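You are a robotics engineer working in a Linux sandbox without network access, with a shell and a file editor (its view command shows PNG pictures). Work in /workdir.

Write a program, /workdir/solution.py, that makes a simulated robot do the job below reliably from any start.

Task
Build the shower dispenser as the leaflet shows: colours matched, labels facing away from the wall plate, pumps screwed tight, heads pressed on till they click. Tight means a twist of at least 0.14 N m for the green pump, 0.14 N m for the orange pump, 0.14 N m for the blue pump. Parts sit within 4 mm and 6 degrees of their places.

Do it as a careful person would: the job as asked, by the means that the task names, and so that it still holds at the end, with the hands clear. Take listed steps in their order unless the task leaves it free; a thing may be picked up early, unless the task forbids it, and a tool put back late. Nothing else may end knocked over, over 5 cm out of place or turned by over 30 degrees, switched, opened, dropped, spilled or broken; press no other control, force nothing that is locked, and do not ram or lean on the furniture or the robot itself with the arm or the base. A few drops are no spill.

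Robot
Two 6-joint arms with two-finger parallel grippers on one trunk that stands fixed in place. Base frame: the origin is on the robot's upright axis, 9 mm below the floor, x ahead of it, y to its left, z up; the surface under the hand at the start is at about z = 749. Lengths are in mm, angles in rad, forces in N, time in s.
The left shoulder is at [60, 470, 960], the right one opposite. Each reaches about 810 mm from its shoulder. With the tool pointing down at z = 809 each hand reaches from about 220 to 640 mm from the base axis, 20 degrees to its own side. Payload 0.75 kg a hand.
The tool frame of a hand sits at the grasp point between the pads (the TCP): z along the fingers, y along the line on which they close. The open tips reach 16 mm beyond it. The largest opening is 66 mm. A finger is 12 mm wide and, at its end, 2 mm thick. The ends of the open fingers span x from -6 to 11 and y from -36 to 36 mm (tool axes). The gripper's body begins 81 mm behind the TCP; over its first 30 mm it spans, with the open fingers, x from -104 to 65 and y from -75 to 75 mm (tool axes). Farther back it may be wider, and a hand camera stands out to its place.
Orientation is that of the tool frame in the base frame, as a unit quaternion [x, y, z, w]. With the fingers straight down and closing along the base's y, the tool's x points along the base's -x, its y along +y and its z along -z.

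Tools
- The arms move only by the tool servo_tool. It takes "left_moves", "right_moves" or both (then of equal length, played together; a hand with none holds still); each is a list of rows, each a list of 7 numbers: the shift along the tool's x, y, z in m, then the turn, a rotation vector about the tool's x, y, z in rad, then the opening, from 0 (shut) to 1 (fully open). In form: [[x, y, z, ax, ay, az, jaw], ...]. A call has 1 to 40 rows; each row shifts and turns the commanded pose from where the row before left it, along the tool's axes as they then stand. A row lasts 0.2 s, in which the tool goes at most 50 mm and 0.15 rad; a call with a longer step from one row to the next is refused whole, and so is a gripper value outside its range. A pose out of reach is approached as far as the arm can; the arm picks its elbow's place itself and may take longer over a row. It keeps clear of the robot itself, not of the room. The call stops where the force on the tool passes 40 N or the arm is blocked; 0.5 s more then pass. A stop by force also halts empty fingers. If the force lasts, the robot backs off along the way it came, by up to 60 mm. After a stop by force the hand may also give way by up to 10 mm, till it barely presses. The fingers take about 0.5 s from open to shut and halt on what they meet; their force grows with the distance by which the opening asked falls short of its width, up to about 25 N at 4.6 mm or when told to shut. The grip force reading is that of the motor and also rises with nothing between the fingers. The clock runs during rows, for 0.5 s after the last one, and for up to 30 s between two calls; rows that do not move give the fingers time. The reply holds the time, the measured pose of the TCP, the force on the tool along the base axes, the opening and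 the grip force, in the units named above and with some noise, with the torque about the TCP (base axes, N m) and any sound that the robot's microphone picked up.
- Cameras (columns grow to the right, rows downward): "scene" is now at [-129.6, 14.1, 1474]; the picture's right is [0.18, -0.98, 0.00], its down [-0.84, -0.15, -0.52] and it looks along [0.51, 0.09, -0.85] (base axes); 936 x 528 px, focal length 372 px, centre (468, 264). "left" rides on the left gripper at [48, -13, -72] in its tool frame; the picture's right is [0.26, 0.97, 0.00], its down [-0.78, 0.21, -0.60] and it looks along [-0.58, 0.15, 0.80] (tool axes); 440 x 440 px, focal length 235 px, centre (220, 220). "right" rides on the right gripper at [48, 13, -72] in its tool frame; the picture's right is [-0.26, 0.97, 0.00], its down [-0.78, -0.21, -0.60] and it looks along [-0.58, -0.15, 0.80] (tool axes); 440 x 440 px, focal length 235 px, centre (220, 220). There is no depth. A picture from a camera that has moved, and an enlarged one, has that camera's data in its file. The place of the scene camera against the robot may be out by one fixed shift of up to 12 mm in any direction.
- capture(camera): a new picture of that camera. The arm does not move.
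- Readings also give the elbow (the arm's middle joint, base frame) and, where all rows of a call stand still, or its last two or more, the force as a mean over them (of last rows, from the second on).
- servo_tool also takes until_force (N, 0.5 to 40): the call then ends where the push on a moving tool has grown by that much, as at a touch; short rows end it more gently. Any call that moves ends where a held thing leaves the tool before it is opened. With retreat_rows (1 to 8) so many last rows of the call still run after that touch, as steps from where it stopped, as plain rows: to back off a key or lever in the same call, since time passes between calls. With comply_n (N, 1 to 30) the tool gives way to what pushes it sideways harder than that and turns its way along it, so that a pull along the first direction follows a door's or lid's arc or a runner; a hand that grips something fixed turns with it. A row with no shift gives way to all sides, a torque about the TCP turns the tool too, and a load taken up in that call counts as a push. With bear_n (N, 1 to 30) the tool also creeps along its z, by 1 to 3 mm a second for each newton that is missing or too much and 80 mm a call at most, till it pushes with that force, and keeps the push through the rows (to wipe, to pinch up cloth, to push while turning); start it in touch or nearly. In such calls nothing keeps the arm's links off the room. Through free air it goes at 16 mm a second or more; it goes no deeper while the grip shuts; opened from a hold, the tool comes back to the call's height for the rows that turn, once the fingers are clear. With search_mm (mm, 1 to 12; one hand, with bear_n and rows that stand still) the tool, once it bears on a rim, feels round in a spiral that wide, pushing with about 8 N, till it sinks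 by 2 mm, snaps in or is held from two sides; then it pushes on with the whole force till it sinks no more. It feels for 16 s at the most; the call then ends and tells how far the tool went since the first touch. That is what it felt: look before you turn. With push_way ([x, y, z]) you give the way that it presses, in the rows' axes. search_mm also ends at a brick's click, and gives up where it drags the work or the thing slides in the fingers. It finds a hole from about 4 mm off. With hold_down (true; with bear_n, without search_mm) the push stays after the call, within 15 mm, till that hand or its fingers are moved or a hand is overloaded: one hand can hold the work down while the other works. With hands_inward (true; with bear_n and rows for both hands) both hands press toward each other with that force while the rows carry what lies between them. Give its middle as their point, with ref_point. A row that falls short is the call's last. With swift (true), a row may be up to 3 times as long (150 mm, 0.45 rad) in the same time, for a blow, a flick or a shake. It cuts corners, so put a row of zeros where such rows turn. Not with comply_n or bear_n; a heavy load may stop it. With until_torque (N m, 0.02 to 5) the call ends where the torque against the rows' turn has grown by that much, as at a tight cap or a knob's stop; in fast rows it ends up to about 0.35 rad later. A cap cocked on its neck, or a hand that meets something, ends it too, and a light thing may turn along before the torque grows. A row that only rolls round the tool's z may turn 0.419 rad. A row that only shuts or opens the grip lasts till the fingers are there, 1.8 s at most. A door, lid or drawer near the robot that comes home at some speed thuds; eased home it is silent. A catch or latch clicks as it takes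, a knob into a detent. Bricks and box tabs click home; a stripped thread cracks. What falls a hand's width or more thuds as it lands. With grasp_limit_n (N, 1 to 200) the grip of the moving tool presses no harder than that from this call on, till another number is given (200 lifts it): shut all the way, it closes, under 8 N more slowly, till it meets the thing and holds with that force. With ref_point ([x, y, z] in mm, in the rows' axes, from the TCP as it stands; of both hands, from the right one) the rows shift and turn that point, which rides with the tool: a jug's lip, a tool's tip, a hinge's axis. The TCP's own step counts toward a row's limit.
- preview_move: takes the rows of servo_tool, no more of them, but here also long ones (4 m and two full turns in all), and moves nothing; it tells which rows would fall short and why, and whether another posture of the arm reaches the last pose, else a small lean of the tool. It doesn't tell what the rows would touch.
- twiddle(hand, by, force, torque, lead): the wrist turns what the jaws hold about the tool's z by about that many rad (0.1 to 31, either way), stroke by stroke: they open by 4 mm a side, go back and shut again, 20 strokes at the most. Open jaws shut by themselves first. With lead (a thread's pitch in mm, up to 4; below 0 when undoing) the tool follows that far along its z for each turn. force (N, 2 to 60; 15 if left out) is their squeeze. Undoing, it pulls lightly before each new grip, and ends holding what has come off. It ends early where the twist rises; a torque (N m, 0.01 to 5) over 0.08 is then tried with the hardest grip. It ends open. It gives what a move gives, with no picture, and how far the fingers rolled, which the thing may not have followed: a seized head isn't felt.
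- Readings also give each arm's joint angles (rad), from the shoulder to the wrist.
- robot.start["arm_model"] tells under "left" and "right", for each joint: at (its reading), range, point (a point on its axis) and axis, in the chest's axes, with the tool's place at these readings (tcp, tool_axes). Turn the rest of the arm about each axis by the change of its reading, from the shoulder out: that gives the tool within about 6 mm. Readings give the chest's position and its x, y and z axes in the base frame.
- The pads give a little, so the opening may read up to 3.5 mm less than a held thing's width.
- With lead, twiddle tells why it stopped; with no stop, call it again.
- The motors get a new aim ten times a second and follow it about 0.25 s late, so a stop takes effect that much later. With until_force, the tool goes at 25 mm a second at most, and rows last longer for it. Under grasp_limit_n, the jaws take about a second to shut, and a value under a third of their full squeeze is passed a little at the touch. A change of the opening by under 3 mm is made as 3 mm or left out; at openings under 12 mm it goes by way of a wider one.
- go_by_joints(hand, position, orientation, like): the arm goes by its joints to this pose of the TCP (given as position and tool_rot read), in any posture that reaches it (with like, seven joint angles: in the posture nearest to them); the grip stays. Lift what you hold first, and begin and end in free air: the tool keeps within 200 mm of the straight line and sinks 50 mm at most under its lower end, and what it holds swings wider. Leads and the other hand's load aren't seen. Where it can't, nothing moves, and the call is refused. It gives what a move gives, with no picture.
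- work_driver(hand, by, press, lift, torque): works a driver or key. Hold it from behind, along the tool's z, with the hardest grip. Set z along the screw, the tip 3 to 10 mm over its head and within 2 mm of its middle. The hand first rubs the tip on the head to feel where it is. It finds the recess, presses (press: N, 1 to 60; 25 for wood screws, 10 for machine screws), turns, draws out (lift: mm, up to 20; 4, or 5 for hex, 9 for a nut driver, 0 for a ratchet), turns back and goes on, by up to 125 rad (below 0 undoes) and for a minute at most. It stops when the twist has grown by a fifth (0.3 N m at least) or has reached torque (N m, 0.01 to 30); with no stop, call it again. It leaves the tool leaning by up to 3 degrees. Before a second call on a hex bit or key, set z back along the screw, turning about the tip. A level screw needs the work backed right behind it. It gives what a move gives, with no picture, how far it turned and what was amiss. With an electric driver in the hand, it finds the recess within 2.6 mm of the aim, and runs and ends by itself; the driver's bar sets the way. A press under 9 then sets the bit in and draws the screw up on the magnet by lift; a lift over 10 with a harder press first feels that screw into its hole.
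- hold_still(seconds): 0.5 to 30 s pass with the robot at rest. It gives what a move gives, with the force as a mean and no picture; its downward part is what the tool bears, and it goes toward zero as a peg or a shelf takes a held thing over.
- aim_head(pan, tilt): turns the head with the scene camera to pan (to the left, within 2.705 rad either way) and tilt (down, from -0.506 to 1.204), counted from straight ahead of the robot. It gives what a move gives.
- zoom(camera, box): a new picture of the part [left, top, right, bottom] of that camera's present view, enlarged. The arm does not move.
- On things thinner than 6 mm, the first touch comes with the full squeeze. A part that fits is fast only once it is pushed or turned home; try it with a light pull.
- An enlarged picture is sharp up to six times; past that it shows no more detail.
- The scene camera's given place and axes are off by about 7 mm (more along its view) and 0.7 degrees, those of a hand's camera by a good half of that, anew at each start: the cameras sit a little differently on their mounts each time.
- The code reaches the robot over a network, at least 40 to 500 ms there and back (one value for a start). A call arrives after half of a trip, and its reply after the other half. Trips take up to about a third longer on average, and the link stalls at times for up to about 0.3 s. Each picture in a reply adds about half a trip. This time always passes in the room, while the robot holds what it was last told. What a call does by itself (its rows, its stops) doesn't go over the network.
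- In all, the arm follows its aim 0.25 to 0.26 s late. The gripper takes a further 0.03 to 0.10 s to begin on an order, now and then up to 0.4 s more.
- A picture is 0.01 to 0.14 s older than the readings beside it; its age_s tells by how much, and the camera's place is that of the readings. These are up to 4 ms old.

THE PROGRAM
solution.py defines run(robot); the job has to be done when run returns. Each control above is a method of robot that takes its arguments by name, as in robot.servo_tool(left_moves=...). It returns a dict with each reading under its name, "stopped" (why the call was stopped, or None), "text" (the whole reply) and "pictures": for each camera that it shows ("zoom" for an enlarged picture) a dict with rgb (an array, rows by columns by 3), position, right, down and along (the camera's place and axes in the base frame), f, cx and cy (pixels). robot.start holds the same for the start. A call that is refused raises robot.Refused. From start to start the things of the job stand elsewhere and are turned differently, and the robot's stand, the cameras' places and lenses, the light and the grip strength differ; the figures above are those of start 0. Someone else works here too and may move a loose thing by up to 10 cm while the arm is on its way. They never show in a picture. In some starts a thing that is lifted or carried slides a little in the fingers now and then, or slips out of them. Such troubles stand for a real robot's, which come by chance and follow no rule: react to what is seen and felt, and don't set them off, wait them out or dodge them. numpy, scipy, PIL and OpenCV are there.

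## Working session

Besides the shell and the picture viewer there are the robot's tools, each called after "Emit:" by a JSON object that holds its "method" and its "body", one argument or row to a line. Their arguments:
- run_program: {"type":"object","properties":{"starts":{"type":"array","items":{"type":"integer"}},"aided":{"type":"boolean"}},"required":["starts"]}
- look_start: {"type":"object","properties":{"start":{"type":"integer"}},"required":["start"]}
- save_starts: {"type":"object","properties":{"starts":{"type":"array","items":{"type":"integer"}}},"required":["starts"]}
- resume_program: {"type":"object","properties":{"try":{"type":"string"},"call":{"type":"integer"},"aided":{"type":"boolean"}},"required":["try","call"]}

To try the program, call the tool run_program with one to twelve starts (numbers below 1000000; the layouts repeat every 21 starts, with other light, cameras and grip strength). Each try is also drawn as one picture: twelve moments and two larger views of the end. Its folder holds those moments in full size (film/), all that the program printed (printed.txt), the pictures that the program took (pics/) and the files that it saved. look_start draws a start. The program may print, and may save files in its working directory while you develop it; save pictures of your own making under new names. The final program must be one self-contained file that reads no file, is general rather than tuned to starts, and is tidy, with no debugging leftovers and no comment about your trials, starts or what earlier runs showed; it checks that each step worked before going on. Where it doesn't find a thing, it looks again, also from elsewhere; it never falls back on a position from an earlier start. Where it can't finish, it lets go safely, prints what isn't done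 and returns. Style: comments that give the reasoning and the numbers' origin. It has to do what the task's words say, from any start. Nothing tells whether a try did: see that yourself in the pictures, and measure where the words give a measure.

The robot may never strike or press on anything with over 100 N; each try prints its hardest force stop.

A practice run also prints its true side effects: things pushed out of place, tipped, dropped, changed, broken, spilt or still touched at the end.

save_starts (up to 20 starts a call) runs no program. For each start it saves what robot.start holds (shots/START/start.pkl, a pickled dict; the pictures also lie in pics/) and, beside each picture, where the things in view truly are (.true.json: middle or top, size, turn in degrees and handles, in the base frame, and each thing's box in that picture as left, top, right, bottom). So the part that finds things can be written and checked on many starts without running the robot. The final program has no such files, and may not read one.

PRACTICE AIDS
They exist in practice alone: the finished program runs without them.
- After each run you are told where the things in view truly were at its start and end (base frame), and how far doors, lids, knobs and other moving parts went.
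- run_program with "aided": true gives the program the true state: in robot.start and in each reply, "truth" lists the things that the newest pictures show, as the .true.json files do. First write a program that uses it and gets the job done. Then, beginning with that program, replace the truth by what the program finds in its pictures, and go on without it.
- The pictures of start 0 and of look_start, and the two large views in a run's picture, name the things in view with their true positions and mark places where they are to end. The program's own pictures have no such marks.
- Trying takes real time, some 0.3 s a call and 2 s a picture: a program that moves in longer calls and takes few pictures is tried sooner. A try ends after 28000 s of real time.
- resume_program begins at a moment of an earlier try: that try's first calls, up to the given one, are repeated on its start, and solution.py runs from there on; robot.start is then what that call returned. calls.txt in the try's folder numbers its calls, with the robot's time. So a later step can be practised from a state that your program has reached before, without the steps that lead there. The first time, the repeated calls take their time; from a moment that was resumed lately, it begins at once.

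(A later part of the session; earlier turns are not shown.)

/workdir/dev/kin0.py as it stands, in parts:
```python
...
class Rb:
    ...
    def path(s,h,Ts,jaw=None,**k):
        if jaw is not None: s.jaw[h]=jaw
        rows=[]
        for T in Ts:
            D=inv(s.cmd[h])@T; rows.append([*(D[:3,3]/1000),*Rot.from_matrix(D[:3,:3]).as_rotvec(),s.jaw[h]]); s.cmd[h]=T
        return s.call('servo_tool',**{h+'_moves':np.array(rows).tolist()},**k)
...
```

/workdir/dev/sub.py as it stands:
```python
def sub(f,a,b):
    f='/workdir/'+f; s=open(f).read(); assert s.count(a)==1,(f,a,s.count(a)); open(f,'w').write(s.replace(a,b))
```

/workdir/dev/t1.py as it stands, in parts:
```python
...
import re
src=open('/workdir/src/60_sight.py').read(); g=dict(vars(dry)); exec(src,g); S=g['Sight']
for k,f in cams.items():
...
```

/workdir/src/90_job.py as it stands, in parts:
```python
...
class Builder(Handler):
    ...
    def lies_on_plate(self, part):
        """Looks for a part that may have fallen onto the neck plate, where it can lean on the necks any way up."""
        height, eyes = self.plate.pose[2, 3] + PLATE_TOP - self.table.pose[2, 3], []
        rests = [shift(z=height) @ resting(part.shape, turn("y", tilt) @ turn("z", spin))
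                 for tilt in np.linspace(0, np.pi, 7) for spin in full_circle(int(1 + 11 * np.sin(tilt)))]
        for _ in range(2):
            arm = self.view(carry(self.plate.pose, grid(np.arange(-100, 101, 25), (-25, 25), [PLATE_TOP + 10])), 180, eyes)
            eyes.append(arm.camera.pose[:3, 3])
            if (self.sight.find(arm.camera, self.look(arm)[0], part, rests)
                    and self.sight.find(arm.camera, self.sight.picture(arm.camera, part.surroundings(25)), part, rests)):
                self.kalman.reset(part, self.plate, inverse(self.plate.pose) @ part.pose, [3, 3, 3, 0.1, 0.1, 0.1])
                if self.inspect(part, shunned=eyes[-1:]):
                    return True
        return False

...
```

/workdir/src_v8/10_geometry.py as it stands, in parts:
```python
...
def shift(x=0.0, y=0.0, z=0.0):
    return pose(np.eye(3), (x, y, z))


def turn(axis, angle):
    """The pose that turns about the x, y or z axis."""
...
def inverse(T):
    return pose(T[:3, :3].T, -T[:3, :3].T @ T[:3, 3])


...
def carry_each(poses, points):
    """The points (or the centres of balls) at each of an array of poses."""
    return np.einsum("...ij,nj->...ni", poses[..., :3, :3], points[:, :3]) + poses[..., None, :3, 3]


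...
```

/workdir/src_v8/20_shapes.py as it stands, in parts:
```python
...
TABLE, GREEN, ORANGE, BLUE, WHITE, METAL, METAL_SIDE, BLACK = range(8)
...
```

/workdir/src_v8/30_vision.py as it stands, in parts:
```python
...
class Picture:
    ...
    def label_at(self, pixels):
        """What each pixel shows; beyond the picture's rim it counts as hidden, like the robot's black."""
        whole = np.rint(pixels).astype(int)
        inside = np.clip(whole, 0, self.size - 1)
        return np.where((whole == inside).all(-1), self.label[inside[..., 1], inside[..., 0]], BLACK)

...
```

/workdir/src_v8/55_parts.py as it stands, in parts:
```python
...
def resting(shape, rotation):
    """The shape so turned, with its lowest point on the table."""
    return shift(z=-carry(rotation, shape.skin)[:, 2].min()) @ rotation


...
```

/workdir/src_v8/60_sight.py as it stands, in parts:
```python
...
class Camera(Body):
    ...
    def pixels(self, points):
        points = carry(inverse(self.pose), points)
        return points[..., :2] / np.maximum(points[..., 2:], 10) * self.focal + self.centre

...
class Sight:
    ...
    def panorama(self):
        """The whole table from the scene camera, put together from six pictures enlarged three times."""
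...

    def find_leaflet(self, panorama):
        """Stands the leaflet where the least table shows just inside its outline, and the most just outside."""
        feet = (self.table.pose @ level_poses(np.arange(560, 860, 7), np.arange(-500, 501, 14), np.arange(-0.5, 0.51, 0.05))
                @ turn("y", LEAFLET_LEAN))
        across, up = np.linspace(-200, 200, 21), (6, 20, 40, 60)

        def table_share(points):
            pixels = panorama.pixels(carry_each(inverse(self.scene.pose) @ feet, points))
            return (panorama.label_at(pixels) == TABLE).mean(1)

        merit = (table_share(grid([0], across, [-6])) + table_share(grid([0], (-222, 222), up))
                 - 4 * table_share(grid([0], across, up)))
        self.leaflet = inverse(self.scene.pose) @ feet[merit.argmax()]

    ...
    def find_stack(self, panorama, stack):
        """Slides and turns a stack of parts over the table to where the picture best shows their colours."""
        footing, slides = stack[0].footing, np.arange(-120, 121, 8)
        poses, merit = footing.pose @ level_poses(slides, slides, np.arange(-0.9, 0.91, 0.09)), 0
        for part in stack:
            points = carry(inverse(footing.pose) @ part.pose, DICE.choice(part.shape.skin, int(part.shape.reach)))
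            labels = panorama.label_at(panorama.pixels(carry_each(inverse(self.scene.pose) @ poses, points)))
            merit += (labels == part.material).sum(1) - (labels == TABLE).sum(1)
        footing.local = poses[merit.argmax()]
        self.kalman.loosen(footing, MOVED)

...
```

```bash
cd /workdir; cat src/80_handler.py src/78_scout.py
```

```text
# ---------------------------------------------------------------------------------------------
# Taking and putting parts
# ---------------------------------------------------------------------------------------------

READY = 75.0  # the hand looks at a part from this far back before it takes it, and after it has let go
PUSH_GAP = 10.0  # between a part and the bottle that comes down to push it
TIPS = np.array([TIP_SIDE, 0, TIP_REACH])


def settle(arm, tool, within, point=TIPS):
    """Comes to a pose in stages, and corrects until a point of the tool is that close across the table."""
    back = unit(arm.model.pose[:3, 3] - tool[:3, 3])
    arm.move(arm.line_to(shift(*8 * back) @ tool), SLOW)
    home_in(arm, tool, within, point)


def home_in(arm, tool, within, point):
    for _ in range(4):
        arm.move([arm.nearest(tool, point)], CREEP)
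        if np.linalg.norm((carry(arm.model.pose, point) - carry(tool, point)) * (1, 1, 0.25)) < within:
            break


def withdraw(arm):
    arm.move(arm.line_to(backed_off(arm.model.pose, READY)), SLOW)


@contextlib.contextmanager
def venture(arm):
    """If anything goes wrong in the tight spot that the hand now enters, it comes straight back out."""
    start = arm.model.pose
    try:
        yield
    except Setback:
        if arm.jaw == 0 and not arm.held:
            arm.set_jaw(arm.opening + SPARE_OPENING)
        arm.move(arm.line_to(start), SLOW)
        raise


class Handler(Scout):
    """Takes parts and puts them down. destinations holds the place at which each part is to end."""

    def __init__(self, robot):
        super().__init__(robot)
        self.destinations = {}

    def clearable(self, part):
        """The things that may be put aside to make room for a part."""
        waiting = [part, *(owner for owner, _ in self.room.reserved)]
        return [other for other in self.sight.loose() if other not in waiting]

    def choose_grasp(self, part, goal, aside, inertia):
        """The arm and grasp that best get the part to the goal; inertia is the cost of a rad of joint travel."""
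        planner = Planner(self.room, part, goal, grasps_for(part), aside)
        here, poses = Place(part, np.eye(4), goal.travel if part.holder else LIFT), equivalents(part, part.pose)
        costs = np.minimum(planner.costs(here, planner.items),
                           planner.costs(here, self.room.items(part, *self.clearable(part))) + CLEARING_COST)
        ready = backed_off(poses[:, None] @ planner.tools, READY)
        costs += [inertia * np.linalg.norm(arm.model.solve(ready) - arm.q, axis=-1) for arm in self.arms]
        try:
            number, choice, _ = planner.cheapest(costs.min(1))
        except Setback:
            self.examine(part)  # the next try is not to fail on the same mistake in the map
            raise
        # The map takes over that one of the part's equivalent poses to which the grasp belongs.
        self.kalman.reframe(part, inverse(part.pose) @ poses[costs[number, :, choice].argmin()])
        trace("plan", self, part, self.arms[number], planner.grasps[choice], costs[number, :, choice].min())
        return self.arms[number], planner.grasps[choice]

    def make_room(self, arm, part, grasp):
        """Puts aside the first thing that lies on the part, or in its way or the hand's. Returns whether there was one."""
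        tool = part.pose @ grasp.tool
        centres, radii = approach_balls(tool, grasp.opening)
        drag = haul(arm, part, tool)
        lifted = [(part.shape, shift(z=height) @ part.pose) for height in range(4, 40, 4)]
        dragged = [(part.shape, shift(*share * drag) @ part.pose) for share in (0.25, 0.5, 0.75, 1) if drag.any()]
        for other in self.clearable(part):
            skin = carry(other.pose, other.shape.skin)
            if min(clearance([other.item], centres, radii - 1), clearance(lifted, skin, -0.5), clearance(dragged, skin, 8)) <= 0:
                around = part.surroundings(25)
                needed = np.vstack([around, around + drag, centres - radii[:, None], centres + radii[:, None]])
                self.room.reserved.append((part, (block_shape(needed.min(0), needed.max(0), TABLE), np.eye(4))))
                try:
                    self.put_aside(other)
                finally:
                    self.room.reserved.pop()
                return True
        return False

    def put_aside(self, part):
        trace("say", "ASIDE", part.name)
        arm = self.pick(part, self.destinations[part], aside=True)
        self.set_down(arm, self.carry_on(arm, self.destinations[part], aside=True))

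    def pick(self, part, goal, aside=False):
        """Takes the part and lifts it. Returns the arm."""
        if part in self.lost or not part.known:
            self.search(part)
        seen = False
        for _ in range(9):
            # Once the hand is there, it keeps its grasp unless another is much better.
            arm, grasp = self.choose_grasp(part, goal, aside, 2 if seen else 0.2)
            ready = limited(arm.model.solve(backed_off(part.pose @ grasp.tool, READY)))
            if self.make_room(arm, part, grasp):
                seen = False
            elif seen and abs(ready - arm.q).max() < 0.15:
                grasp.cost += 2  # if this grasp does not get the job done, others get their turn
                with venture(arm):
                    self.grip(arm, part, grasp, goal.travel if part.holder else LIFT)
                return arm
            else:
                arm.jaw = FULL_OPENING
                self.travel(arm, ready)
                seen = self.confirm(arm, part)
        raise Setback(f"the {part.name} does not keep still")

    def grip(self, arm, part, grasp, travel):
        """Closes in on the part, with a last look just before the fingers pass it, grips it and lifts it."""
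        arm.jaw, planned = grasp.opening, part.pose @ grasp.tool
        settle(arm, backed_off(planned, 36 if part.kind in ("bottle", "bracket") else 24), 1.5)
        there = self.look(arm, parts=[part])[1][part]
        tool = part.pose @ grasp.tool
        if there is False or np.linalg.norm(tool[:3, 3] - planned[:3, 3]) > 5:
            raise Setback(f"the {part.name} has moved")
        arm.move(arm.line_to(backed_off(tool, 8)), SLOW)
        arm.move(arm.line_to(tool), CREEP, touching=True)
        arm.set_jaw(0)
        trace("gripped", self, part, arm, grasp)
        if not max(grasp.width - 5, EMPTY) < arm.opening < grasp.width + 3:
            raise Setback(f"the fingers missed the {part.name}")
        self.kalman.loosen(part, [2, 2, 0.5, 0.005, 0.005, 0.1], shift(*tool[:3, 3]))
        self.kalman.hand_over(part, arm.model)
        arm.held, arm.taken_at = part, tool
        if (drag := haul(arm, part, tool)).any():
            arm.taken_at = shift(*drag) @ tool
            arm.move(arm.line_to(shift(z=2) @ arm.taken_at), CREEP, touching=True)
        # It goes straight up, unless something overhangs it; then it leaves the way that the hand came.
        upright, slanted = arm.line_to(shift(z=travel + 15) @ arm.taken_at), arm.line_to(backed_off(arm.taken_at, 45))
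        tight = travel == LIFT and self.room.gaps(arm, upright[1:]).min() < min(self.room.gaps(arm, slanted[1:]).min(), 5)
        arm.move(slanted if tight else upright, SLOW)
        self.check_grip(arm)

    def check_grip(self, arm, touched=(), close_on=None, parts=None):
        """Sees how the part sits in the fingers, and that it still does."""
        verdicts = self.look(arm, touched, close_on, parts)[1]
        if verdicts[arm.held] is False:
            raise Setback(f"the {arm.held.name} has slipped")
        return verdicts

    @staticmethod
    def above(arm, place, height):
        """The tool's pose with its load this high above a place."""
        return shift(z=height) @ place.pose @ inverse(arm.held.local)

    def carry_on(self, arm, goal, aside=False):
        """Takes the held part to above the goal, or above the next stop on its way there. Returns that place."""
        part, number = arm.held, self.arms.index(arm)
        grasps = [Grasp(inverse(part.local), arm.opening, 0), *grasps_for(part)]
        planner, first_costs = Planner(self.room, part, goal, grasps, aside), np.full((2, len(grasps)), np.inf)
        first_costs[number, 0] = 0
        chosen = planner.cheapest(first_costs)[2]
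        wanted = equivalents(part, chosen.pose)[planner.costs(chosen, planner.items)[number, :, 0].argmin()]
        place = Place(chosen, inverse(chosen.pose) @ wanted, chosen.travel)
        trace("bring", self, part, arm, place, chosen is goal)
        self.travel(arm, arm.model.solve(self.above(arm, place, place.travel + 25)))
        return place

    def bring(self, part, goal):
        """Gets the part to above the goal. Returns the arm that holds it, and the goal as turned for that grasp."""
        for _ in range(5):
            arm = self.pick(part, goal)
            place = self.carry_on(arm, goal)
            if place.base is goal:
                return arm, place
            self.set_down(arm, place)
        raise Setback(f"the {part.name} gets no nearer to its place")

    def lower(self, arm, place, height):
        self.check_grip(arm)
        with venture(arm):
            settle(arm, self.above(arm, place, 10), 2, arm.held.local[:3, 3])
            arm.move(arm.line_to(self.above(arm, place, height)), CREEP, touching=True)

    def set_down(self, arm, place):
        """Stands the held part on the table."""
        part = arm.held
        self.lower(arm, place, -1)
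        self.release(arm)
        self.sight.lay(part, inverse(self.table.pose) @ place.pose, FLAT)
        withdraw(arm)
        self.confirm(arm, part)

    def choose_push(self, part, bottle):
        """The stroke of a bottle's flat side that leaves the part easiest to take, however it turns on
        the way: the place at which the bottle starts and the way that it goes, or None if no stroke helps."""
        taking, pushing = (Planner(self.room, thing, None, grasps_for(thing)) for thing in (part, bottle))
        items, table = self.room.items(part, bottle), self.table.pose
        middle, skin = carry(part.pose, part.anchor), carry(part.pose, part.shape.skin)

        def hardship(way, angle):
            end = shift(*middle + way) @ turn("z", angle) @ shift(*-middle) @ part.pose
            return min(taking.least_cost(Place(self.table, inverse(table) @ end), items), 20)

        best = hardship(0, 0), None
        for angle, length in grid(full_circle(24), np.arange(40, 270, 25)):
            along = turn("z", angle)
            ways = np.linspace(0, length, 6)[:, None] * along[:3, 0]
            behind = ((skin - middle) @ along[:3, 0]).min() - PUSH_GAP - bottle.shape.corners[-1, 0]
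            start = shift(*(middle - table[:3, 3])[:2]) @ along @ shift(x=behind)
            if (min(clearance(items, carry(table @ start, bottle.shape.skin) + ways[:, None], 6).min(),
                    clearance(items, middle + ways[2:], 20)) < 0 or self.sight.inside_rim(middle + ways[-1]) < 50):
                continue
            cost = length / 150 + np.mean([hardship(ways[-1], a) for a in full_circle(7)])
            for side in full_circle(4) if cost < best[0] else ():
                place = None
                for way in ways[::-1]:
                    place = Place(self.table, shift(*way) @ start @ turn("z", side), then=place)
                best = min(best, (cost + pushing.least_cost(place, items) / 4, (place, ways[-1])), key=by_cost)
        return best[1]

    def push_free(self, part):
        """Shoves a part into the open with a bottle, which reaches lower than the fingers. Returns whether it did."""
        bottles = [thing for thing in self.sight.loose() if thing.kind == "bottle"]
        bottle = min(bottles, key=lambda thing: np.linalg.norm((thing.pose - part.pose)[:3, 3]), default=None)
        if not (push := bottle and self.choose_push(part, bottle)):
            return False
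        start, stroke = push
        trace("say", "NUDGE", part.name, part.pose[:2, 3], stroke)
        arm, place = self.bring(bottle, start)
        self.lower(arm, place, 3)
        self.lost.add(part)
        end = shift(*stroke) @ self.above(arm, place, 3)
        with venture(arm):
            arm.move(arm.line_to(end), CREEP, touching=True)
        self.kalman.reset(part, None, shift(*stroke - PUSH_GAP * unit(stroke)) @ part.pose, MOVED)
        arm.move(arm.line_to(shift(z=35) @ shift(*-15 * unit(stroke)) @ end), SLOW)
        self.set_down(arm, self.carry_on(arm, self.destinations[bottle], aside=True))
        self.examine(part)
        return True

    def release(self, arm):
        part, arm.held = arm.held, None
        self.kalman.hand_over(part, None)
        self.kalman.loosen(part, [1.5, 1.5, 3, 0.04, 0.04, 0.03])
        arm.set_jaw(arm.opening + SPARE_OPENING)

    def free_hand(self, arm):
        """Sets down what the hand still holds after a setback: on a free spot, or else where it came from."""
        part = arm.held
        arm.set_jaw(0)
        if arm.opening > EMPTY:
            with contextlib.suppress(Setback):
                self.set_down(arm, self.carry_on(arm, self.destinations[part], aside=True))
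        if arm.held and arm.opening > EMPTY:
            lowest = carry(arm.taken_at @ part.local, part.shape.skin)[:, 2].min()
            tool = shift(z=max(self.table.pose[2, 3] - lowest, 0) + 2) @ arm.taken_at
            self.travel(arm, arm.model.solve(shift(z=45) @ tool))
            arm.play(arm.line_to(tool), touching=True, until_force=15)
        if arm.held:
            self.release(arm)
            self.lost.add(part)
            withdraw(arm)

# ---------------------------------------------------------------------------------------------
# Finding the parts and keeping track of them
# ---------------------------------------------------------------------------------------------

def facing(arm, waist, radius, height, tilt=0.0, swing=0.0, roll=0.0):
    """Joint angles with the tool at a radius from the shoulder, tilted outwards from straight down."""
    tool = (shift(60, -470 * arm.side, height) @ turn("z", arm.side * waist) @ shift(x=radius)
            @ turn("z", arm.side * swing) @ turn("y", np.pi - tilt) @ turn("z", arm.side * roll))
    return joints_for(arm.side, tool)


class Scout:
    """Takes the cameras to where they are needed. Only one arm is out over the table at a time."""

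    def __init__(self, robot):
        self.kalman = Filter()
        self.sight = Sight(robot, self.kalman)
        self.parts, self.table = self.sight.parts, self.sight.table
        self.bracket, self.plate = self.parts["bracket", METAL], self.parts["plate", METAL]
        self.arms = [Arm(robot, self.kalman, name) for name in ("left", "right")]
        self.room = Room(self.sight, self.arms)
        self.lost = set()  # parts that are not where the map has them

    def park(self, arm):
        """Takes the arm out to its own side, clear of the work and of the scene camera's view."""
        parked = facing(arm, -0.62, 295, 1060)
        if abs(arm.q - parked)[:3].max() > 0.1:
            arm.hurry(self.room.route(arm, parked))

    def travel(self, arm, q):
        for other in self.arms:
            if other is not arm:
                self.park(other)
        arm.hurry(self.room.route(arm, limited(q)))

    def look(self, arm, touched=(), close_on=None, parts=None):
        """Brings the map up to date with a picture from the hand. Returns it, and the verdict on each part."""
        picture = self.sight.picture(arm.camera, close_on)
        verdicts = {}
        for part in sorted(parts or self.sight.known(), key=lambda part: part in touched):
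            stirs = (GRIPPED, SLIPPED) if part.in_hand else (TOUCHED if part in touched else STILL, MOVED)
            verdicts[part] = self.sight.follow(arm.camera, picture, part, stirs)
        trace("look", self, arm, verdicts)
        return picture, verdicts

    def survey(self):
        """Looks the whole table over with the scene camera, for parts that are new or have moved."""
        for arm in self.arms:
            self.park(arm)
        sight, missed = self.sight, {part: part.pose for part in self.lost}
        if sight.scene is None:
            sight.aim_scene_camera()
        picture = sight.panorama()
        sight.find_leaflet(picture)
        verdicts = {part: part.known and sight.follow(sight.scene, picture, part) for part in self.parts.values()}
        stack = [part for part in sight.known() if part.footing is self.bracket]
        if len(stack) > 1 and np.mean([verdicts[part] is True for part in stack]) < 0.4:
            sight.find_stack(picture, stack)
            verdicts.update({part: sight.follow(sight.scene, picture, part) for part in stack})
        # A part that is half hidden is found once the thing in front of it is in the map.
        for part in 2 * list(self.parts.values()):
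            rests = part.rests if part in self.lost else part.rests[:1]
            if not verdicts[part] and part.holder is None and sight.find(sight.scene, picture, part, rests):
                verdicts[part] = True
        self.lost |= {part for part in sight.loose() if verdicts[part] is False}
        # A part that seems to be just where it was missed still has to be seen from close by.
        self.lost -= {part for part, T in missed.items() if verdicts[part] and np.linalg.norm((part.pose - T)[:3, 3]) > 8}
        sight.find_leaflet(picture)  # again, now that the parts have told the table's height
        trace("look", self, None, verdicts)
        return picture

    def calibrate(self, arm):
        """Looks at the table in five unlike postures, which sorts out the errors of the arm and its camera."""
        height = self.table.pose[2, 3] + 215
        for waist, radius, tilt, swing, roll in ((0.2, 340, 0, 0, -0.3), (0.95, 430, 0.25, -0.9, 1.3),
                                                 (0.7, 520, 0, 0, 2.6), (0.6, 590, 0.55, 0.8, -0.4),
                                                 (0.15, 470, 0.1, 0, -1.9)):
            self.travel(arm, facing(arm, waist, radius, height, tilt, swing, roll))
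            picture, verdicts = self.look(arm)
            for part in self.parts.values():
                if verdicts.get(part, False) is False:
                    self.sight.find(arm.camera, picture, part, part.rests[:1])

    def view(self, points, distance, shunned=()):
        """Takes a hand to where its camera sees most of these points, away from the shunned eyes. Returns the arm."""
        middle, options = points.mean(0), []
        attitudes = np.array([turn("z", a) @ turn("y", np.pi - tilt) @ turn("z", roll)
                              for a, tilt, roll in grid(full_circle(12), (0.1, 0.45, 0.8), full_circle(8))])
        for arm, farther in itertools.product(self.arms, (0, 60, 130)):
            # The middle is to show above the fingertips, a quarter of the way down the picture.
            tools, ahead = attitudes.copy(), carry(arm.camera.local, (distance + farther) * unit(np.array([0, -0.35, 1])))
            tools[:, :3, 3] = middle - tools[:, :3, :3] @ ahead
            q = arm.model.solve(tools)
            costs = strain(q) + 0.5 * np.linalg.norm((q - arm.q) * (2, 1, 1, 1, 1, 0.6), axis=1) + farther / 25
            options += [(costs[k], arm, tools[k]) for k in np.flatnonzero(within_range(q))]
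        balls, items, best = hand_balls(FULL_OPENING), self.room.items(), (np.inf, None, None)
        for cost, arm, tool in sorted(options, key=by_cost):
            eye, centres = tool @ arm.camera.local, carry(tool, balls[:, :3])
            cost += sum(6 * np.exp(-np.linalg.norm(eye[:3, 3] - old) / (0.5 * distance)) for old in shunned)
            if (cost < best[0] and (centres[:, 2] - balls[:, 3]).min() > self.table.pose[2, 3] + 25
                    and clearance(items, centres, balls[:, 3]) > 25):
                seen = arm.camera.framed(carry(inverse(eye), points)) & self.sight.unhidden(eye[:3, 3], points)
                best = min(best, (cost + 10 * (1 - seen.mean()), arm, tool), key=by_cost)
        _, arm, tool = best
        if arm is None:
            raise Setback("no hand can get a view")
        arm.jaw = FULL_OPENING
        self.travel(arm, arm.model.solve(tool))
        return arm

    def search(self, part):
        """Looks for a part that is not in the map or is lost: with the scene camera, and then from close by,
        first where its colour shows unexplained, where it was last, and where that camera cannot see."""
        sight = self.sight
        camera, picture = sight.scene, self.survey()
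        points = grid(np.r_[185:230:15, 230:740:30], np.arange(-660, 661, 30), [self.table.pose[2, 3] + 12])
        # The deck hides 60 mm of the table from the scene camera, and no hand gets behind the leaflet.
        points = points[(sight.inside_rim(points + (60, 0, 0)) > 0)
                        & (clearance(self.room.items(part), points[:, None], 0) > 0)
                        & (clearance(sight.fixtures(), points[:, None] + (0, 0, 90), 0) > 0)]
        apart = np.linalg.norm(points[:, None] - points, axis=2)
        odds, unseen, eyes = np.where(sight.unhidden(camera.pose[:3, 3], points, part), 0.1, 1), np.ones(len(points)), []
        odds += part.known * np.exp(-np.linalg.norm((points - part.pose[:3, 3])[:, :2], axis=1) / 80)
        while (part in self.lost or not part.known) and len(eyes) < 16:
            for clue in sight.clues(camera, picture, part):
                odds += 10 * np.exp(-np.linalg.norm(points - clue, axis=1) / 25)
            nearby = apart[(np.exp(-apart / 50) @ (odds * unseen)).argmax()] < 80
            likeliest = points[np.argsort(-odds * unseen * nearby)[:8]]
            unseen[nearby] *= 0.4
            trace("say", "SEARCH", part.name, likeliest.mean(0))
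            try:
                arm = self.view(likeliest, 210, eyes)
            except Setback:
                eyes.append(likeliest[0])
                continue
            camera, picture = arm.camera, self.look(arm)[0]
            eyes.append(camera.pose[:3, 3])
            unseen[camera.framed(carry(inverse(camera.pose), points)) & sight.unhidden(eyes[-1], points, part)] *= 0.4
            if (sight.find(camera, picture, part, part.rests)
                    or any(sight.find(camera, sight.picture(camera, clue + part.shape.reach * 1.5 * CUBE), part, part.rests)
                           for clue in sight.clues(camera, picture, part)[:2])):
                self.lost.discard(part)
        if part in self.lost or not part.known:
            raise Setback(f"the {part.name} is nowhere to be seen")

    def examine(self, part):
        """Finds a part anew from close by; from afar, a small one may be mixed up with what it touches."""
        arm = self.view(carry(part.pose, part.shape.skin), 150 + part.shape.reach)
        pictures = self.look(arm)[0], self.sight.picture(arm.camera, part.surroundings(35))
        if any(self.sight.find(arm.camera, picture, part, part.rests) for picture in pictures[::-1]):
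            self.lost.discard(part)
        else:
            self.lost.add(part)
            self.search(part)

    def confirm(self, arm, part):
        """Looks for the part where the hand expects it, and failing that all over the picture."""
        picture, verdicts = self.look(arm, [part])
        if verdicts[part] or self.look(arm, [part], part.surroundings(12))[1][part]:
            return True
        if not self.sight.find(arm.camera, picture, part, part.rests):
            self.lost.add(part)
            raise Setback(f"the {part.name} is not where it was")
        return False
```

```bash
cd /workdir; cp -r src src_v9; cat > /tmp/e.py <<'EOF'
import sys; sys.path.insert(0,'dev')
from sub import sub
sub('src/60_sight.py','''    def find_leaflet(self, panorama):
''','''    def _labels_at(self, panorama, poses, points):
        """What the scene camera shows at these points of a thing, for each of many poses. Batches save memory."""
        batches = np.array_split(inverse(self.scene.pose) @ poses, len(poses) // 1000 + 1)
        return np.vstack([panorama.label_at(panorama.pixels(carry_each(batch, points))) for batch in batches])

    def find_leaflet(self, panorama):
''')
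sub('src/60_sight.py','''            pixels = panorama.pixels(carry_each(inverse(self.scene.pose) @ feet, points))
            return (panorama.label_at(pixels) == TABLE).mean(1)
''','''            return (self._labels_at(panorama, feet, points) == TABLE).mean(1)
''')
sub('src/60_sight.py','''            labels = panorama.label_at(panorama.pixels(carry_each(inverse(self.scene.pose) @ poses, points)))
''','''            labels = self._labels_at(panorama, poses, points)
''')
EOF
python3 /tmp/e.py; cd dev; python3 mem.py
```

```text
imports ['83', '83']
state ['86', '83']
picture                peak  104 kept   37  0.1s
leaflet                peak   28 kept    0  1.3s
find ('bottle', 3)     peak  146 kept   42  1.7s
find ('rack', 4)       peak  115 kept   14  2.3s
find ('bracket', 5)    peak  128 kept   14  2.2s
find ('plate', 5)      peak   14 kept    0  0.7s
find ('pump', 1)       peak    6 kept    0  0.8s
find ('pump', 2)       peak    7 kept    0  0.8s
find ('pump', 3)       peak    8 kept    0  0.8s
find ('collar', 1)     peak    4 kept    0  0.4s
find ('collar', 2)     peak    4 kept    0  0.5s
find ('collar', 3)     peak    4 kept    0  0.4s
find ('head', 1)       peak    4 kept    0  0.8s
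stack                  peak   15 kept    3  0.5s
view                   peak    1 kept    0  1.9s
hemmed                 peak   15 kept    0  0.3s
site                   peak   40 kept    1  1.6s
grasp ('bottle', 3)    peak   53 kept    0  0.6s
grasp ('bracket', 5)   peak   42 kept   -3  0.4s
grasp ('plate', 5)     peak   53 kept    0  0.3s
grasp ('pump', 1)      peak  134 kept    0  1.0s
grasp ('pump', 3)      peak  135 kept    0  1.0s
grasp ('collar', 1)    peak   64 kept    0  0.3s
grasp ('collar', 3)    peak   64 kept    0  0.4s
grasp ('head', 1)      peak   45 kept    0  0.6s
['379', '328']
```

```bash
cd /workdir; cat src/30_vision.py
```

```text
# ---------------------------------------------------------------------------------------------
# Fitting a shape to a picture. Poses here are in the camera's frame: x right, y down, z along.
# ---------------------------------------------------------------------------------------------

BRIGHT, GREY = 0, 4  # picture signals besides the three colours, which keep their own numbers
# How much bluer than the beige table each colourless material looks (log of blue over yellow).
# Shadows and glints hardly change this, which makes it the best sign of metal and white parts.
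GREYNESS = np.array([0, 0, 0, 0, 0.07, 0.14, 0.03, 0])
EDGE_SLOPE = np.array([0.04, 0.035, 0.05, 0.05, 0.009])  # change per pixel that counts as half an edge
DICE = np.random.default_rng(0)


def meets_balls(rays, balls):
    along = np.maximum(rays @ balls[:, :3].T, 0)
    return ((balls[:, :3] ** 2).sum(1) - along ** 2 < balls[:, 3] ** 2).any(-1)


class Picture:
    """A picture in units of the table's colour, which takes out exposure and colour cast.

    fingers are balls, in the camera's frame, round what shows of the hand that carries the camera.
    """

    def __init__(self, balanced, focal, centre, fingers=None):
        self.focal, self.centre = focal, np.array(centre) - 0.5
        trace("raw", self, balanced, focal, centre, fingers)
        self.size = np.array(balanced.shape[1::-1])
        r, g, b = cv2.split(cv2.GaussianBlur(balanced, (0, 0), 0.8) + np.float32(0.04))
        level = (r + g + b) / 3
        grey = np.clip(cv2.GaussianBlur(np.log(2 * b / (r + g)), (0, 0), 0.6), -0.1, 0.3)
        # Each colour's signal is about zero on that plastic, lit or shaded, and lower on everything else.
        self.signals = [np.log(level), 0.66 * g - (r + b) / 2, 0.42 * r - (g + b) / 2, 0.48 * b - (r + g) / 2, grey]
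        self.label = np.full(level.shape, TABLE, np.uint8)
        self.label[grey > 0.04] = WHITE
        self.label[grey > 0.10] = METAL
        robot = (level < 0.33) | (grey > 0.05) if fingers is None else self._cover(fingers)
        self.label[robot & (level < 0.58)] = BLACK
        self.label[(g > 1.15 * r + 0.03) & (g > 1.04 * b + 0.01)] = GREEN
        self.label[(r > 1.2 * g + 0.04) & (g > 1.05 * b)] = ORANGE
        self.label[(b > 1.45 * r + 0.05) & (b > 1.2 * g + 0.02)] = BLUE
        self._responses = {}

    def _cover(self, balls):
        coarse = self.size // 4
        met = meets_balls(self.rays(grid(np.arange(coarse[1]), np.arange(coarse[0]))[:, ::-1] * 4 + 1.5), balls)
        return cv2.resize(met.reshape(coarse[::-1]).astype(np.uint8), self.size.tolist()) > 0

    def pixels(self, points):
        return points[..., :2] / np.maximum(points[..., 2:], 1) * self.focal + self.centre

    def rays(self, pixels):
        return unit(np.c_[(pixels - self.centre) / self.focal, np.ones(len(pixels))])

    def label_at(self, pixels):
        """What each pixel shows; beyond the picture's rim it counts as hidden, like the robot's black."""
        whole = np.rint(pixels).astype(int)
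        inside = np.clip(whole, 0, self.size - 1)
        return np.where((whole == inside).all(-1), self.label[inside[..., 1], inside[..., 0]], BLACK)

    def response(self, signal, octant):
        """How clearly (0 to 255) a signal steps up in one of eight directions, at every pixel."""
        if signal not in self._responses:
            gx, gy = (cv2.Sobel(self.signals[signal], cv2.CV_32F, k, 1 - k, scale=1 / 8) for k in (1, 0))
            scale = 255 / (gx * gx + gy * gy + np.float32(EDGE_SLOPE[signal] ** 2))
            near = np.ones((5, 5), np.uint8)
            if signal in COLOURS:
                own = (self.label == signal).astype(np.uint8)
                scale *= cv2.morphologyEx(own, cv2.MORPH_GRADIENT, near)
            else:
                scale *= cv2.erode((self.label != BLACK).astype(np.uint8), near)
            along = [gx * float(np.cos(a)) + gy * float(np.sin(a)) for a in full_circle(8)]
            self._responses[signal] = [
                (np.maximum(along[k] ** 2 - along[k - 2] ** 2 / 2, 0) * scale
                 * ((along[k] > 0) | (signal == BRIGHT))).astype(np.uint8) for k in range(8)]
        return self._responses[signal][octant]


def cast_scene(items, rays):
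    """Distance, material, face and item number that each ray meets among (shape, pose) items."""
    depth = np.full(len(rays), FAR)
    material, face, owner = np.full(len(rays), TABLE), np.full(len(rays), -1), np.full(len(rays), -1)
    for number, (shape, T) in enumerate(items):
        middle = carry(T, shape.middle)
        near = np.flatnonzero(middle @ middle - (rays @ middle) ** 2 < shape.reach ** 2)
        if len(near):
            d, m, f = shape.cast(inverse(T)[:3, 3], rays[near] @ T[:3, :3])
            first = d < depth[near]
            hit = near[first]
            depth[hit], material[hit], face[hit], owner[hit] = d[first], m[first], f[first], number
    return depth, material, face, owner


def grazed(T, rays, face):
    """Which rays meet a box's flat face nearly edge on, where it mirrors its surroundings and loses its colour."""
    return (face < 3) & (abs((rays * T.T[face % 3, :3]).sum(-1)) < 0.2)


class Outline:
    """The edge samples of a shape that should show, with the step in the picture that each expects."""

    def __init__(self, picture, shape, T, others=()):
        self.picture = picture
        points, tangents = carry(T, shape.points), shape.tangents @ T[:3, :3].T
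        graze = np.clip(1 - (shape.radii / np.linalg.norm(points, axis=1)) ** 2, 0.01, 1)[:, None]
        points = points * graze + unit(np.cross(tangents, points)) * shape.radii[:, None] * np.sqrt(graze)
        pixels = picture.pixels(points)
        framed = (points[:, 2] > 20) & ((pixels > 3) & (pixels < picture.size - 4)).all(1)
        points, tangents, radii = points[framed], tangents[framed], shape.radii[framed]
        normals = unit(np.cross(tangents, points))

        # Rays to a sample and just to either side of it tell whether it is in view and parts two surfaces.
        # Two more, farther aside, tell whether the colours there are wide enough to be made out.
        pixel = points[:, 2:] / picture.focal
        gap = np.maximum(0.6, 0.8 * pixel)
        rays = unit(np.vstack([points + aside * normals for aside in (-gap, gap, 0, -2.6 * pixel, 2.6 * pixel)]))
        depth, material, face, owner = (a.reshape(5, -1) for a in cast_scene([(shape, T), *others], rays))
        colours = np.where(material <= BLUE, material, TABLE)
        slack = 6 * gap[:, 0] + abs(radii) / 2
        in_front, own = depth < np.linalg.norm(points, axis=1) - slack, owner[:2] == 0
        in_view = own.any(0) & ~in_front[2] & (own | ~in_front[:2]).all(0)
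        in_view &= (material != BLACK).all(0) | colours.any(0) | (pixel[:, 0] < 0.6)
        in_view &= (colours[:2] == colours[3:]).all(0) | (pixel[:, 0] < 0.25)
        fold = (abs(depth[0] - depth[1]) > slack) | (owner[0] != owner[1]) | ((face[0] != face[1]) & (radii == 0))
        # The folds of sheet metal lie too close together to be told apart at less than a pixel a mm.
        keep = in_view & ((material[0] != material[1]) | (fold & ((material[0] <= WHITE) | (gap[:, 0] < 0.8))))

        points, material, own = points[keep], material[:2, keep], own[:, keep]
        self.pixels, self.normals = picture.pixels(points), unit(normals[keep, :2])
        self.scale = picture.focal / points[:, 2]  # pixels per mm
        self.outward, self.colours = 1.0 * own[0] - own[1], colours[:2, keep]
        a, b = material
        cases = [(a == b) | (material >= WHITE).all(0), self.colours[1] > 0, self.colours[0] > 0]
        self.signal = np.select(cases, [BRIGHT, b, a], GREY)
        self.sign = np.select(cases, [1, 1, -1], np.sign(GREYNESS[b] - GREYNESS[a]))
        mirroring, white = own & grazed(T, unit(points), face[:2, keep]), own & (material == WHITE)
        self.any_colour = mirroring | (white & own.all(0))  # white takes on the colour next to it
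        doubtful = [(a == b) | (material >= METAL).all(0) | mirroring.any(0), (material == METAL_SIDE).any(0),
                    ~self.colours.any(0)]
        length = np.linalg.norm(np.cross(tangents[keep], unit(points)), axis=1)  # less than 1 if foreshortened
        self.trust = np.select(doubtful, [0.3, 0.4, 0.7], 1) * np.minimum(1.3 * length, 1)
        # How far each sample moves in the picture (u and v) with a twist of the shape.
        rows = np.concatenate([np.tile(np.eye(2), (len(points), 1, 1)), -(points[:, :2] / points[:, 2:])[..., None]], 2)
        rows = rows @ T[:3, :3] * self.scale[:, None, None]
        self.motion = np.concatenate([rows, np.cross(carry(inverse(T), points)[:, None], rows)], 2)

    def __len__(self):
        return len(self.pixels)

    def steps(self, reach):
        """Offsets along each sample's normal at which a fitting step lies, and how well it fits (0 to 1)."""
        offsets = np.arange(-reach - 3, reach + 4)
        line = self.pixels[:, None] + offsets[:, None] * self.normals[:, None]
        profile = np.zeros(line.shape[:2])
        for signal, aside in itertools.product(np.unique(self.signal), (-1.5, 0, 1.5)):
            own = self.signal == signal
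            at = (line[own] + aside * (self.normals[own, None, ::-1] * (1, -1))).astype(np.float32)
            profile[own] += cv2.remap(self.picture.signals[signal], at, None, cv2.INTER_LINEAR) / 3
        slope = (profile[:, 3:-1] - profile[:, 1:-3]) / 2 * self.sign[:, None]
        slope = np.where((self.signal == BRIGHT)[:, None], abs(slope), slope)
        before, here, after = slope[:, :-2], slope[:, 1:-1], slope[:, 2:]
        peak = (here >= before) & (here > after) & (here > 0)
        fine = np.where(peak, (after - before) / (2 * np.maximum(2 * here - before - after, 1e-9)), 0)
        label = self.picture.label_at(line)
        label = np.where((label == WHITE) | (label == METAL), TABLE, label)
        sides = (([label[:, :-6], label[:, 6:]] == self.colours[..., None]) | self.any_colour[..., None]).all(0)
        # A step in colour is the smaller the deeper the shade.
        shade = np.exp(self.picture.signals[BRIGHT][tuple(self.pixels.astype(int).T[::-1])])
        half = EDGE_SLOPE[self.signal] * np.where(np.isin(self.signal, list(COLOURS)), np.clip(shade, 0.3, 1), 1)
        return offsets[3:-3] + fine, peak * sides * here ** 2 / (here ** 2 + half[:, None] ** 2)

    def uncovered(self):
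        """Which samples have no black of the robot beside them."""
        beside = self.pixels + np.array([-3, 3])[:, None, None] * self.normals
        return (self.picture.label_at(beside) != BLACK).all(0)


class EdgeField:
    """Edge responses in a window of a picture, widened by a tolerance, for scoring many guesses at once."""

    def __init__(self, picture, low, high, tolerance):
        self.picture, self.tolerance, self.maps = picture, max(1, int(round(tolerance))), {}
        self.low = np.clip(low, 0, picture.size - 3).astype(int)
        self.high = np.clip(high, self.low + 3, picture.size).astype(int)

    def _map(self, signal, octant):
        if (signal, octant) not in self.maps:
            window = self.picture.response(signal, octant)[self.low[1]:self.high[1], self.low[0]:self.high[0]]
            width = 2 * self.tolerance + 1
            wide = cv2.blur(cv2.dilate(window, np.ones((width, width), np.uint8)), (width, width))
            self.maps[signal, octant] = np.pad(wide, 1)
        return self.maps[signal, octant]

    def score(self, outline, displacements):
        """Summed response for each guess; displacements is guesses x (samples or 1) x 2, in pixels."""
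        way = outline.normals * outline.sign[:, None]
        keys = outline.signal * 8 + np.rint(np.arctan2(way[:, 1], way[:, 0]) * 4 / np.pi).astype(int) % 8
        at = np.clip((displacements + (outline.pixels - self.low + 1.5)).astype(np.int32), 0, self.high - self.low + 1)
        total = np.zeros(len(at))
        for key in np.unique(keys):
            own = keys == key
            total += self._map(*divmod(key, 8))[at[:, own, 1], at[:, own, 0]] @ outline.trust[own]
        return total / 255


class Fit:
    """The pose near a guess, within its covariance, at which a shape's outline meets the picture's edges.

    quality (0 to 1) is the share of the outline that was met, less any wrong colour inside it, and
    seen is the length of outline that could be judged. info and pull are the evidence in information
    form, for the twist from the guess.
    """

    def __init__(self, picture, shape, guess, covariance, others):
        self.picture, self.shape, self.guess, self.others = picture, shape, guess, others
        self.covariance = covariance + np.diag([1e-3] * 3 + [1e-7] * 3)
        self.twist, self.quality, self.seen = np.zeros(6), 0.0, 0.0
        if self._search() and self._refine():
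            self.quality *= self._colour_agreement() ** 2

    @property
    def pose(self):
        return self.guess @ from_twist(self.twist)

    @property
    def surprise(self):
        """The squared distance from the guess, in standard deviations."""
        return self.twist @ np.linalg.solve(self.covariance, self.twist)

    def evidence(self, covariance):
        """Twice the log likelihood of what was seen, had the guess had this covariance."""
        gain = np.eye(6) + covariance @ self.info
        return self.pull @ np.linalg.solve(gain, covariance @ self.pull) - np.linalg.slogdet(gain)[1]

    def _outline(self):
        outline = Outline(self.picture, self.shape, self.pose, self.others)
        return outline if len(outline) >= 10 else None

    def _search(self):
        """Draws guesses from an ever narrower cloud until the edges are within a pixel or two."""
        root, inverse_covariance = np.linalg.cholesky(self.covariance) * 1.3, np.linalg.inv(self.covariance)
        while outline := self._outline():
            blur = np.sqrt(((outline.motion @ root) ** 2).sum(2).mean())
            if blur < max(1.5, 0.4 * outline.scale.mean()):
                return True
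            changes = np.vstack([np.zeros(6), DICE.normal(size=(700, 6)) @ root.T])
            field = EdgeField(self.picture, outline.pixels.min(0) - 4 * blur, outline.pixels.max(0) + 4 * blur,
                              min(0.35 * blur, 5 * outline.scale.mean()))
            score = field.score(outline, np.tensordot(changes, outline.motion, (1, 2))) / outline.trust.sum()
            twists = self.twist + changes
            self.twist = twists[np.argmax(score - 0.002 * (twists @ inverse_covariance * twists).sum(1))]
            root = root * 0.45
        return False

    def _refine(self):
        """Least squares on the nearest fitting steps, with a narrowing tolerance against false ones."""
        prior = np.linalg.inv(self.covariance)
        for widths in ((5, 4, 3), (2.5, 2, 1.5), (1.3, 1.2, 1.2)):
            outline = self._outline()
            if not outline:
                return False
            noise = np.hypot(0.45, 0.15 * outline.scale)  # half a pixel, and the models' own 0.15 mm
            offsets, strength = outline.steps(int(2 * widths[0] * noise.mean()) + 1)
            rows = (outline.normals[..., None] * outline.motion).sum(1) / noise[:, None]
            offsets, change = offsets / noise[:, None], np.zeros(6)
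            swell = outline.outward[:, None] * (np.isin(outline.signal, list(COLOURS))[:, None] == (True, False))
            for width in widths:
                match = strength * np.exp(-((offsets - (rows @ change)[:, None]) / width) ** 2 / 2)
                target = (match * offsets).sum(1) / (match.sum(1) + 1e-9)
                weight = outline.trust * match.sum(1) / (match.sum(1) + 0.1)
                # Neighbouring samples err together, so a whole outline counts as 25 measurements at most. Blur
                # may swell or shrink its coloured and its grey stretches by half the noise, whatever the pose.
                share = weight / (1 + weight.sum() / 25)
                weighted, swelling = rows.T * share, swell.T * share
                weighted -= weighted @ swell @ np.linalg.solve(swelling @ swell + 4 * np.eye(2), swelling)
                self.info = weighted @ rows
                self.pull = weighted @ target + self.info @ self.twist
                change = np.linalg.solve(self.info + prior, self.pull) - self.twist
            self.twist = self.twist + change
        judged = outline.uncovered() | (weight > 0.5 * outline.trust)
        self.seen = outline.trust[judged].sum() * min(self.shape.spacing, 4)
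        self.quality = weight[judged].sum() / (outline.trust[judged].sum() + 1)
        return True

    def _colour_agreement(self):
        """Share of the shape's area that shows the colour it should; this tells which way a label faces."""
        corners = np.clip(self.picture.pixels(carry(self.pose, self.shape.corners)), 0, self.picture.size - 1)
        pixels = grid(*np.linspace(corners.min(0), corners.max(0), 28).T)
        rays = self.picture.rays(pixels)
        _, material, face, owner = cast_scene([(self.shape, self.pose), *self.others], rays)
        label = self.picture.label_at(pixels + grid((-1, 1), (-1, 1))[:, None])
        judged = (owner == 0) & (label != BLACK).all(0) & (material != METAL_SIDE) & ~grazed(self.pose, rays, face)
        agree = np.where(material <= BLUE, label == material, ~np.isin(label, list(COLOURS))).any(0)
        return (agree[judged].sum() + 2) / (judged.sum() + 3)
```

```bash
cd /workdir; cat dev/r.sh; grep -n "SETBACK\|STAGE" runs/065_start96/trace.txt | tail -22 | cut -c1-170; cat src/55_parts.py
```

```text
#!/bin/bash
# r.sh run/state first last : experiment that resumes and runs these steps
cat > /workdir/dev/e_tmp.py <<E2

def experiment(robot):
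    H = resume(robot, '$1.pkl')
    $4
    for s in H.steps()[$2:$3]: H.persist(*s)
E2
python3 /workdir/dev/build.py /workdir/dev/e_tmp.py
690:609  1106 STAGE screw the orange pump tight cpu 129
749:675  1264 STAGE screw the blue pump tight cpu 132
811:732  1405 SETBACK the green head is not at its place ['fit_head', 'fit']
812:732  1405 STAGE setback cpu 151
896:811  1621 SETBACK the green head is nowhere to be seen ['fit_head', 'fit', 'bring', 'pick', 'search']
897:811  1621 STAGE setback cpu 183
983:896  1861 SETBACK the green head is nowhere to be seen ['fit_head', 'fit', 'bring', 'pick', 'search']
984:896  1861 STAGE setback cpu 220
1071:982  2097 SETBACK the green head is nowhere to be seen ['fit_head', 'fit', 'bring', 'pick', 'search']
1072:982  2097 STAGE setback cpu 259
1079:999  2124 SETBACK no grasp takes the green head to its place ['fit_head', 'fit', 'bring', 'pick', 'choose_grasp', 'cheapest']
1080:999  2124 STAGE setback cpu 270
1144:1059  2304 SETBACK the green head is nowhere to be seen ['fit_head', 'fit', 'bring', 'pick', 'choose_grasp', 'examine', 'search']
1145:1059  2304 STAGE setback cpu 288
1228:1138  2514 SETBACK the green head is nowhere to be seen ['fit_head', 'fit', 'bring', 'pick', 'search']
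1229:1138  2514 STAGE setback cpu 323
1313:1218  2726 SETBACK the green head is nowhere to be seen ['fit_head', 'fit', 'bring', 'pick', 'search']
1314:1218  2726 STAGE setback cpu 358
1400:1300  2956 SETBACK the green head is nowhere to be seen ['fit_head', 'fit', 'bring', 'pick', 'search']
1401:1300  2956 STAGE setback cpu 393
1404:1307  2961 STAGE take the left hand away cpu 397
1405:1307  2961 STAGE take the right hand away cpu 397

# ---------------------------------------------------------------------------------------------
# The things on the table
# ---------------------------------------------------------------------------------------------

# Standard deviations of a thing's pose about a way of resting, along and about the table's axes.
FLAT = np.array([FREE, FREE, 0.1, 0.001, 0.001, FREE])
PROPPED = np.array([FREE, FREE, 10, 0.2, 0.2, FREE])


def resting(shape, rotation):
    """The shape so turned, with its lowest point on the table."""
    return shift(z=-carry(rotation, shape.skin)[:, 2].min()) @ rotation


class Part(Body):
    """rests lists the ways the part can lie on the table, the usual one first."""

    def __init__(self, kalman, kind, material, shape, rests=(np.eye(4),), anchor=None):
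        super().__init__(kalman, np.eye(4), np.zeros(6))
        self.kind, self.material, self.shape = kind, material, shape
        self.name = f"{COLOURS[material]} {kind}" if material in COLOURS else kind
        self.rests = [resting(shape, rotation) for rotation in rests]
        self.anchor = shape.middle if anchor is None else np.array(anchor)  # the middle of its coloured patch
        self.round = kind in ("collar", "pump")
        self.shows = np.r_[np.ones(5), 0 if self.round else 1]
        self.known, self.movable = False, kind != "rack"  # the rack is bolted down

    def without_spin(self, covariance):
        """No picture shows a round part's turn about its axis, so that turn is kept as it is."""
        return covariance * np.outer(self.shows, self.shows)

    def stirred(self, frame, sigma):
        """A root of the covariance that comes of moving it by sigma along and about a frame's axes."""
        return self.shows[:, None] * adjoint(inverse(self.pose) @ frame) * sigma

    @property
    def in_hand(self):
        return isinstance(self.holder, ArmModel)

    @property
    def footing(self):
        """The lowest part of the stack that it sits on."""
        return self.holder.footing if isinstance(self.holder, Part) else self

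    @property
    def pivot(self):
        """The frame about which it moves unseen: the hand that holds it, or the map's axes on its own axis."""
        return self.holder.pose @ shift(TIP_SIDE, 0, 10) if self.in_hand else shift(*carry(self.pose, self.anchor * (0, 0, 1)))

    @property
    def item(self):
        return self.shape, self.pose

    def surroundings(self, margin):
        """The corners, in the map, of a box round the part."""
        return carry(self.pose, self.shape.corners + margin * CUBE)


def make_parts(kalman):
    """All things, large before small: what is found early explains the patches that it covers."""
    on_side = [turn("y", np.pi / 2) @ turn("z", a) for a in full_circle(4)]
    parts = [Part(kalman, "bottle", c, bottle_shape(c), [np.eye(4), *on_side]) for c in COLOURS]
    parts += [Part(kalman, "rack", WHITE, rack_shape(), anchor=(0, 0, 120)),
              Part(kalman, "bracket", METAL, bracket_shape()),
              Part(kalman, "plate", METAL, plate_shape())]
    # A pump lies on its cap and the end of its tube, which slopes it by 0.13 rad.
    parts += [Part(kalman, "pump", c, pump_shape(c), [turn("y", np.pi / 2 - 0.13)], (0, 0, 10)) for c in COLOURS]
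    parts += [Part(kalman, "collar", c, collar_shape(c), [np.eye(4), on_side[0]]) for c in COLOURS]
    # A head that has fallen over lies on its side, rolled by 0.2 rad onto its spout, or on its top.
    fallen = [turn("y", side * np.pi / 2) @ turn("z", side * 0.2) for side in (-1, 1)] + [turn("y", np.pi)]
    parts += [Part(kalman, "head", c, head_shape(c), [np.eye(4), *fallen]) for c in COLOURS]
    return {(part.kind, part.material): part for part in parts}
```

```bash
cd /workdir; cat > /tmp/e.py <<'EOF'
import sys; sys.path.insert(0,'dev')
from sub import sub
sub('src/90_job.py','''        """Looks for a part that may have fallen onto the neck plate, where it can lean on the necks any way up."""
''','''        """Looks for a part that may lie any way up on the neck plate, or on the necks that stand 25 mm above it."""
''')
sub('src/90_job.py','''        rests = [shift(z=height) @ resting(part.shape, turn("y", tilt) @ turn("z", spin))
                 for tilt in np.linspace''','''        rests = [shift(z=height + above) @ resting(part.shape, turn("y", tilt) @ turn("z", spin)) for above in (0, 25)
                 for tilt in np.linspace''')
EOF
python3 /tmp/e.py; dev/r.sh 065_start96/state_732 16 17
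```

```text
2828 lines
```

Emit:
{"method": "resume_program", "body": {
  "try": "065_start96",
  "call": 732
}}

```text
start 96: the program ran to its end; ended at 3292 s after 689 calls; force stops 0; side effects: none; picture: runs/066_start96/film.png
truly, at the start (base frame, mm): dispenser bracket middle [394.0, -108.0, 782.0], turned 67.0 degrees; shampoo bottle middle [391.0, 265.0, 819.0], turned -160.0 degrees; green collar middle [272.0, -9.0, 751.0], turned -71.0 degrees; conditioner bottle middle [517.0, 200.0, 819.0], turned 155.0 degrees; orange collar middle [601.0, 355.0, 751.0], turned -54.0 degrees; body wash bottle middle [431.0, 358.0, 819.0], turned 133.0 degrees; neck plate middle [555.0, -110.0, 755.0], turned 82.0 degrees; green pump middle [516.0, -198.0, 765.0], turned 169.0 degrees; green pump head middle [574.0, -412.0, 756.0], turned 117.0 degrees; orange pump middle [316.0, -469.0, 758.0], turned 144.0 degrees; orange pump head middle [284.0, -128.0, 756.0], turned -87.0 degrees; blue pump middle [271.0, -178.0, 758.0], turned -179.0 degrees; blue pump head middle [264.0, -217.0, 755.0], turned 139.0 degrees
truly, at the end (base frame, mm): dispenser bracket middle [414.0, 113.0, 782.0], turned 44.0 degrees; shampoo bottle middle [361.0, 59.0, 823.0], turned 44.0 degrees; green collar middle [362.0, 59.0, 874.0], turned -117.0 degrees; conditioner bottle middle [416.0, 110.0, 823.0], turned 44.0 degrees; orange collar middle [416.0, 110.0, 874.0], turned -131.0 degrees; body wash bottle middle [470.0, 164.0, 823.0], turned 43.0 degrees; blue collar middle [470.0, 164.0, 874.0], turned -59.0 degrees; neck plate middle [416.0, 111.0, 862.0], turned 44.0 degrees; green pump middle [361.0, 59.0, 844.0], turned 104.0 degrees;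 green pump head middle [375.0, 50.0, 912.0], turned 59.0 degrees; orange pump middle [416.0, 110.0, 844.0], turned -84.0 degrees; orange pump head middle [284.0, -128.0, 756.0], turned -87.0 degrees; blue pump middle [470.0, 164.0, 844.0], turned 149.0 degrees; blue pump head middle [260.0, -219.0, 756.0], turned 142.0 degrees
Trying to press the green head on: the green head is nowhere to be seen
Trying to press the green head on: the green head is nowhere to be seen
Trying to press the green head on: the green head is nowhere to be seen
Trying to press the green head on: the green head is nowhere to be seen
Trying to press the green head on: the green head is nowhere to be seen
Trying to press the green head on: the green head is nowhere to be seen
Trying to press the green head on: no grasp takes the green head to its place
Trying to press the green head on: the green head is nowhere to be seen
Trying to press the green head on: the green head is nowhere to be seen
```

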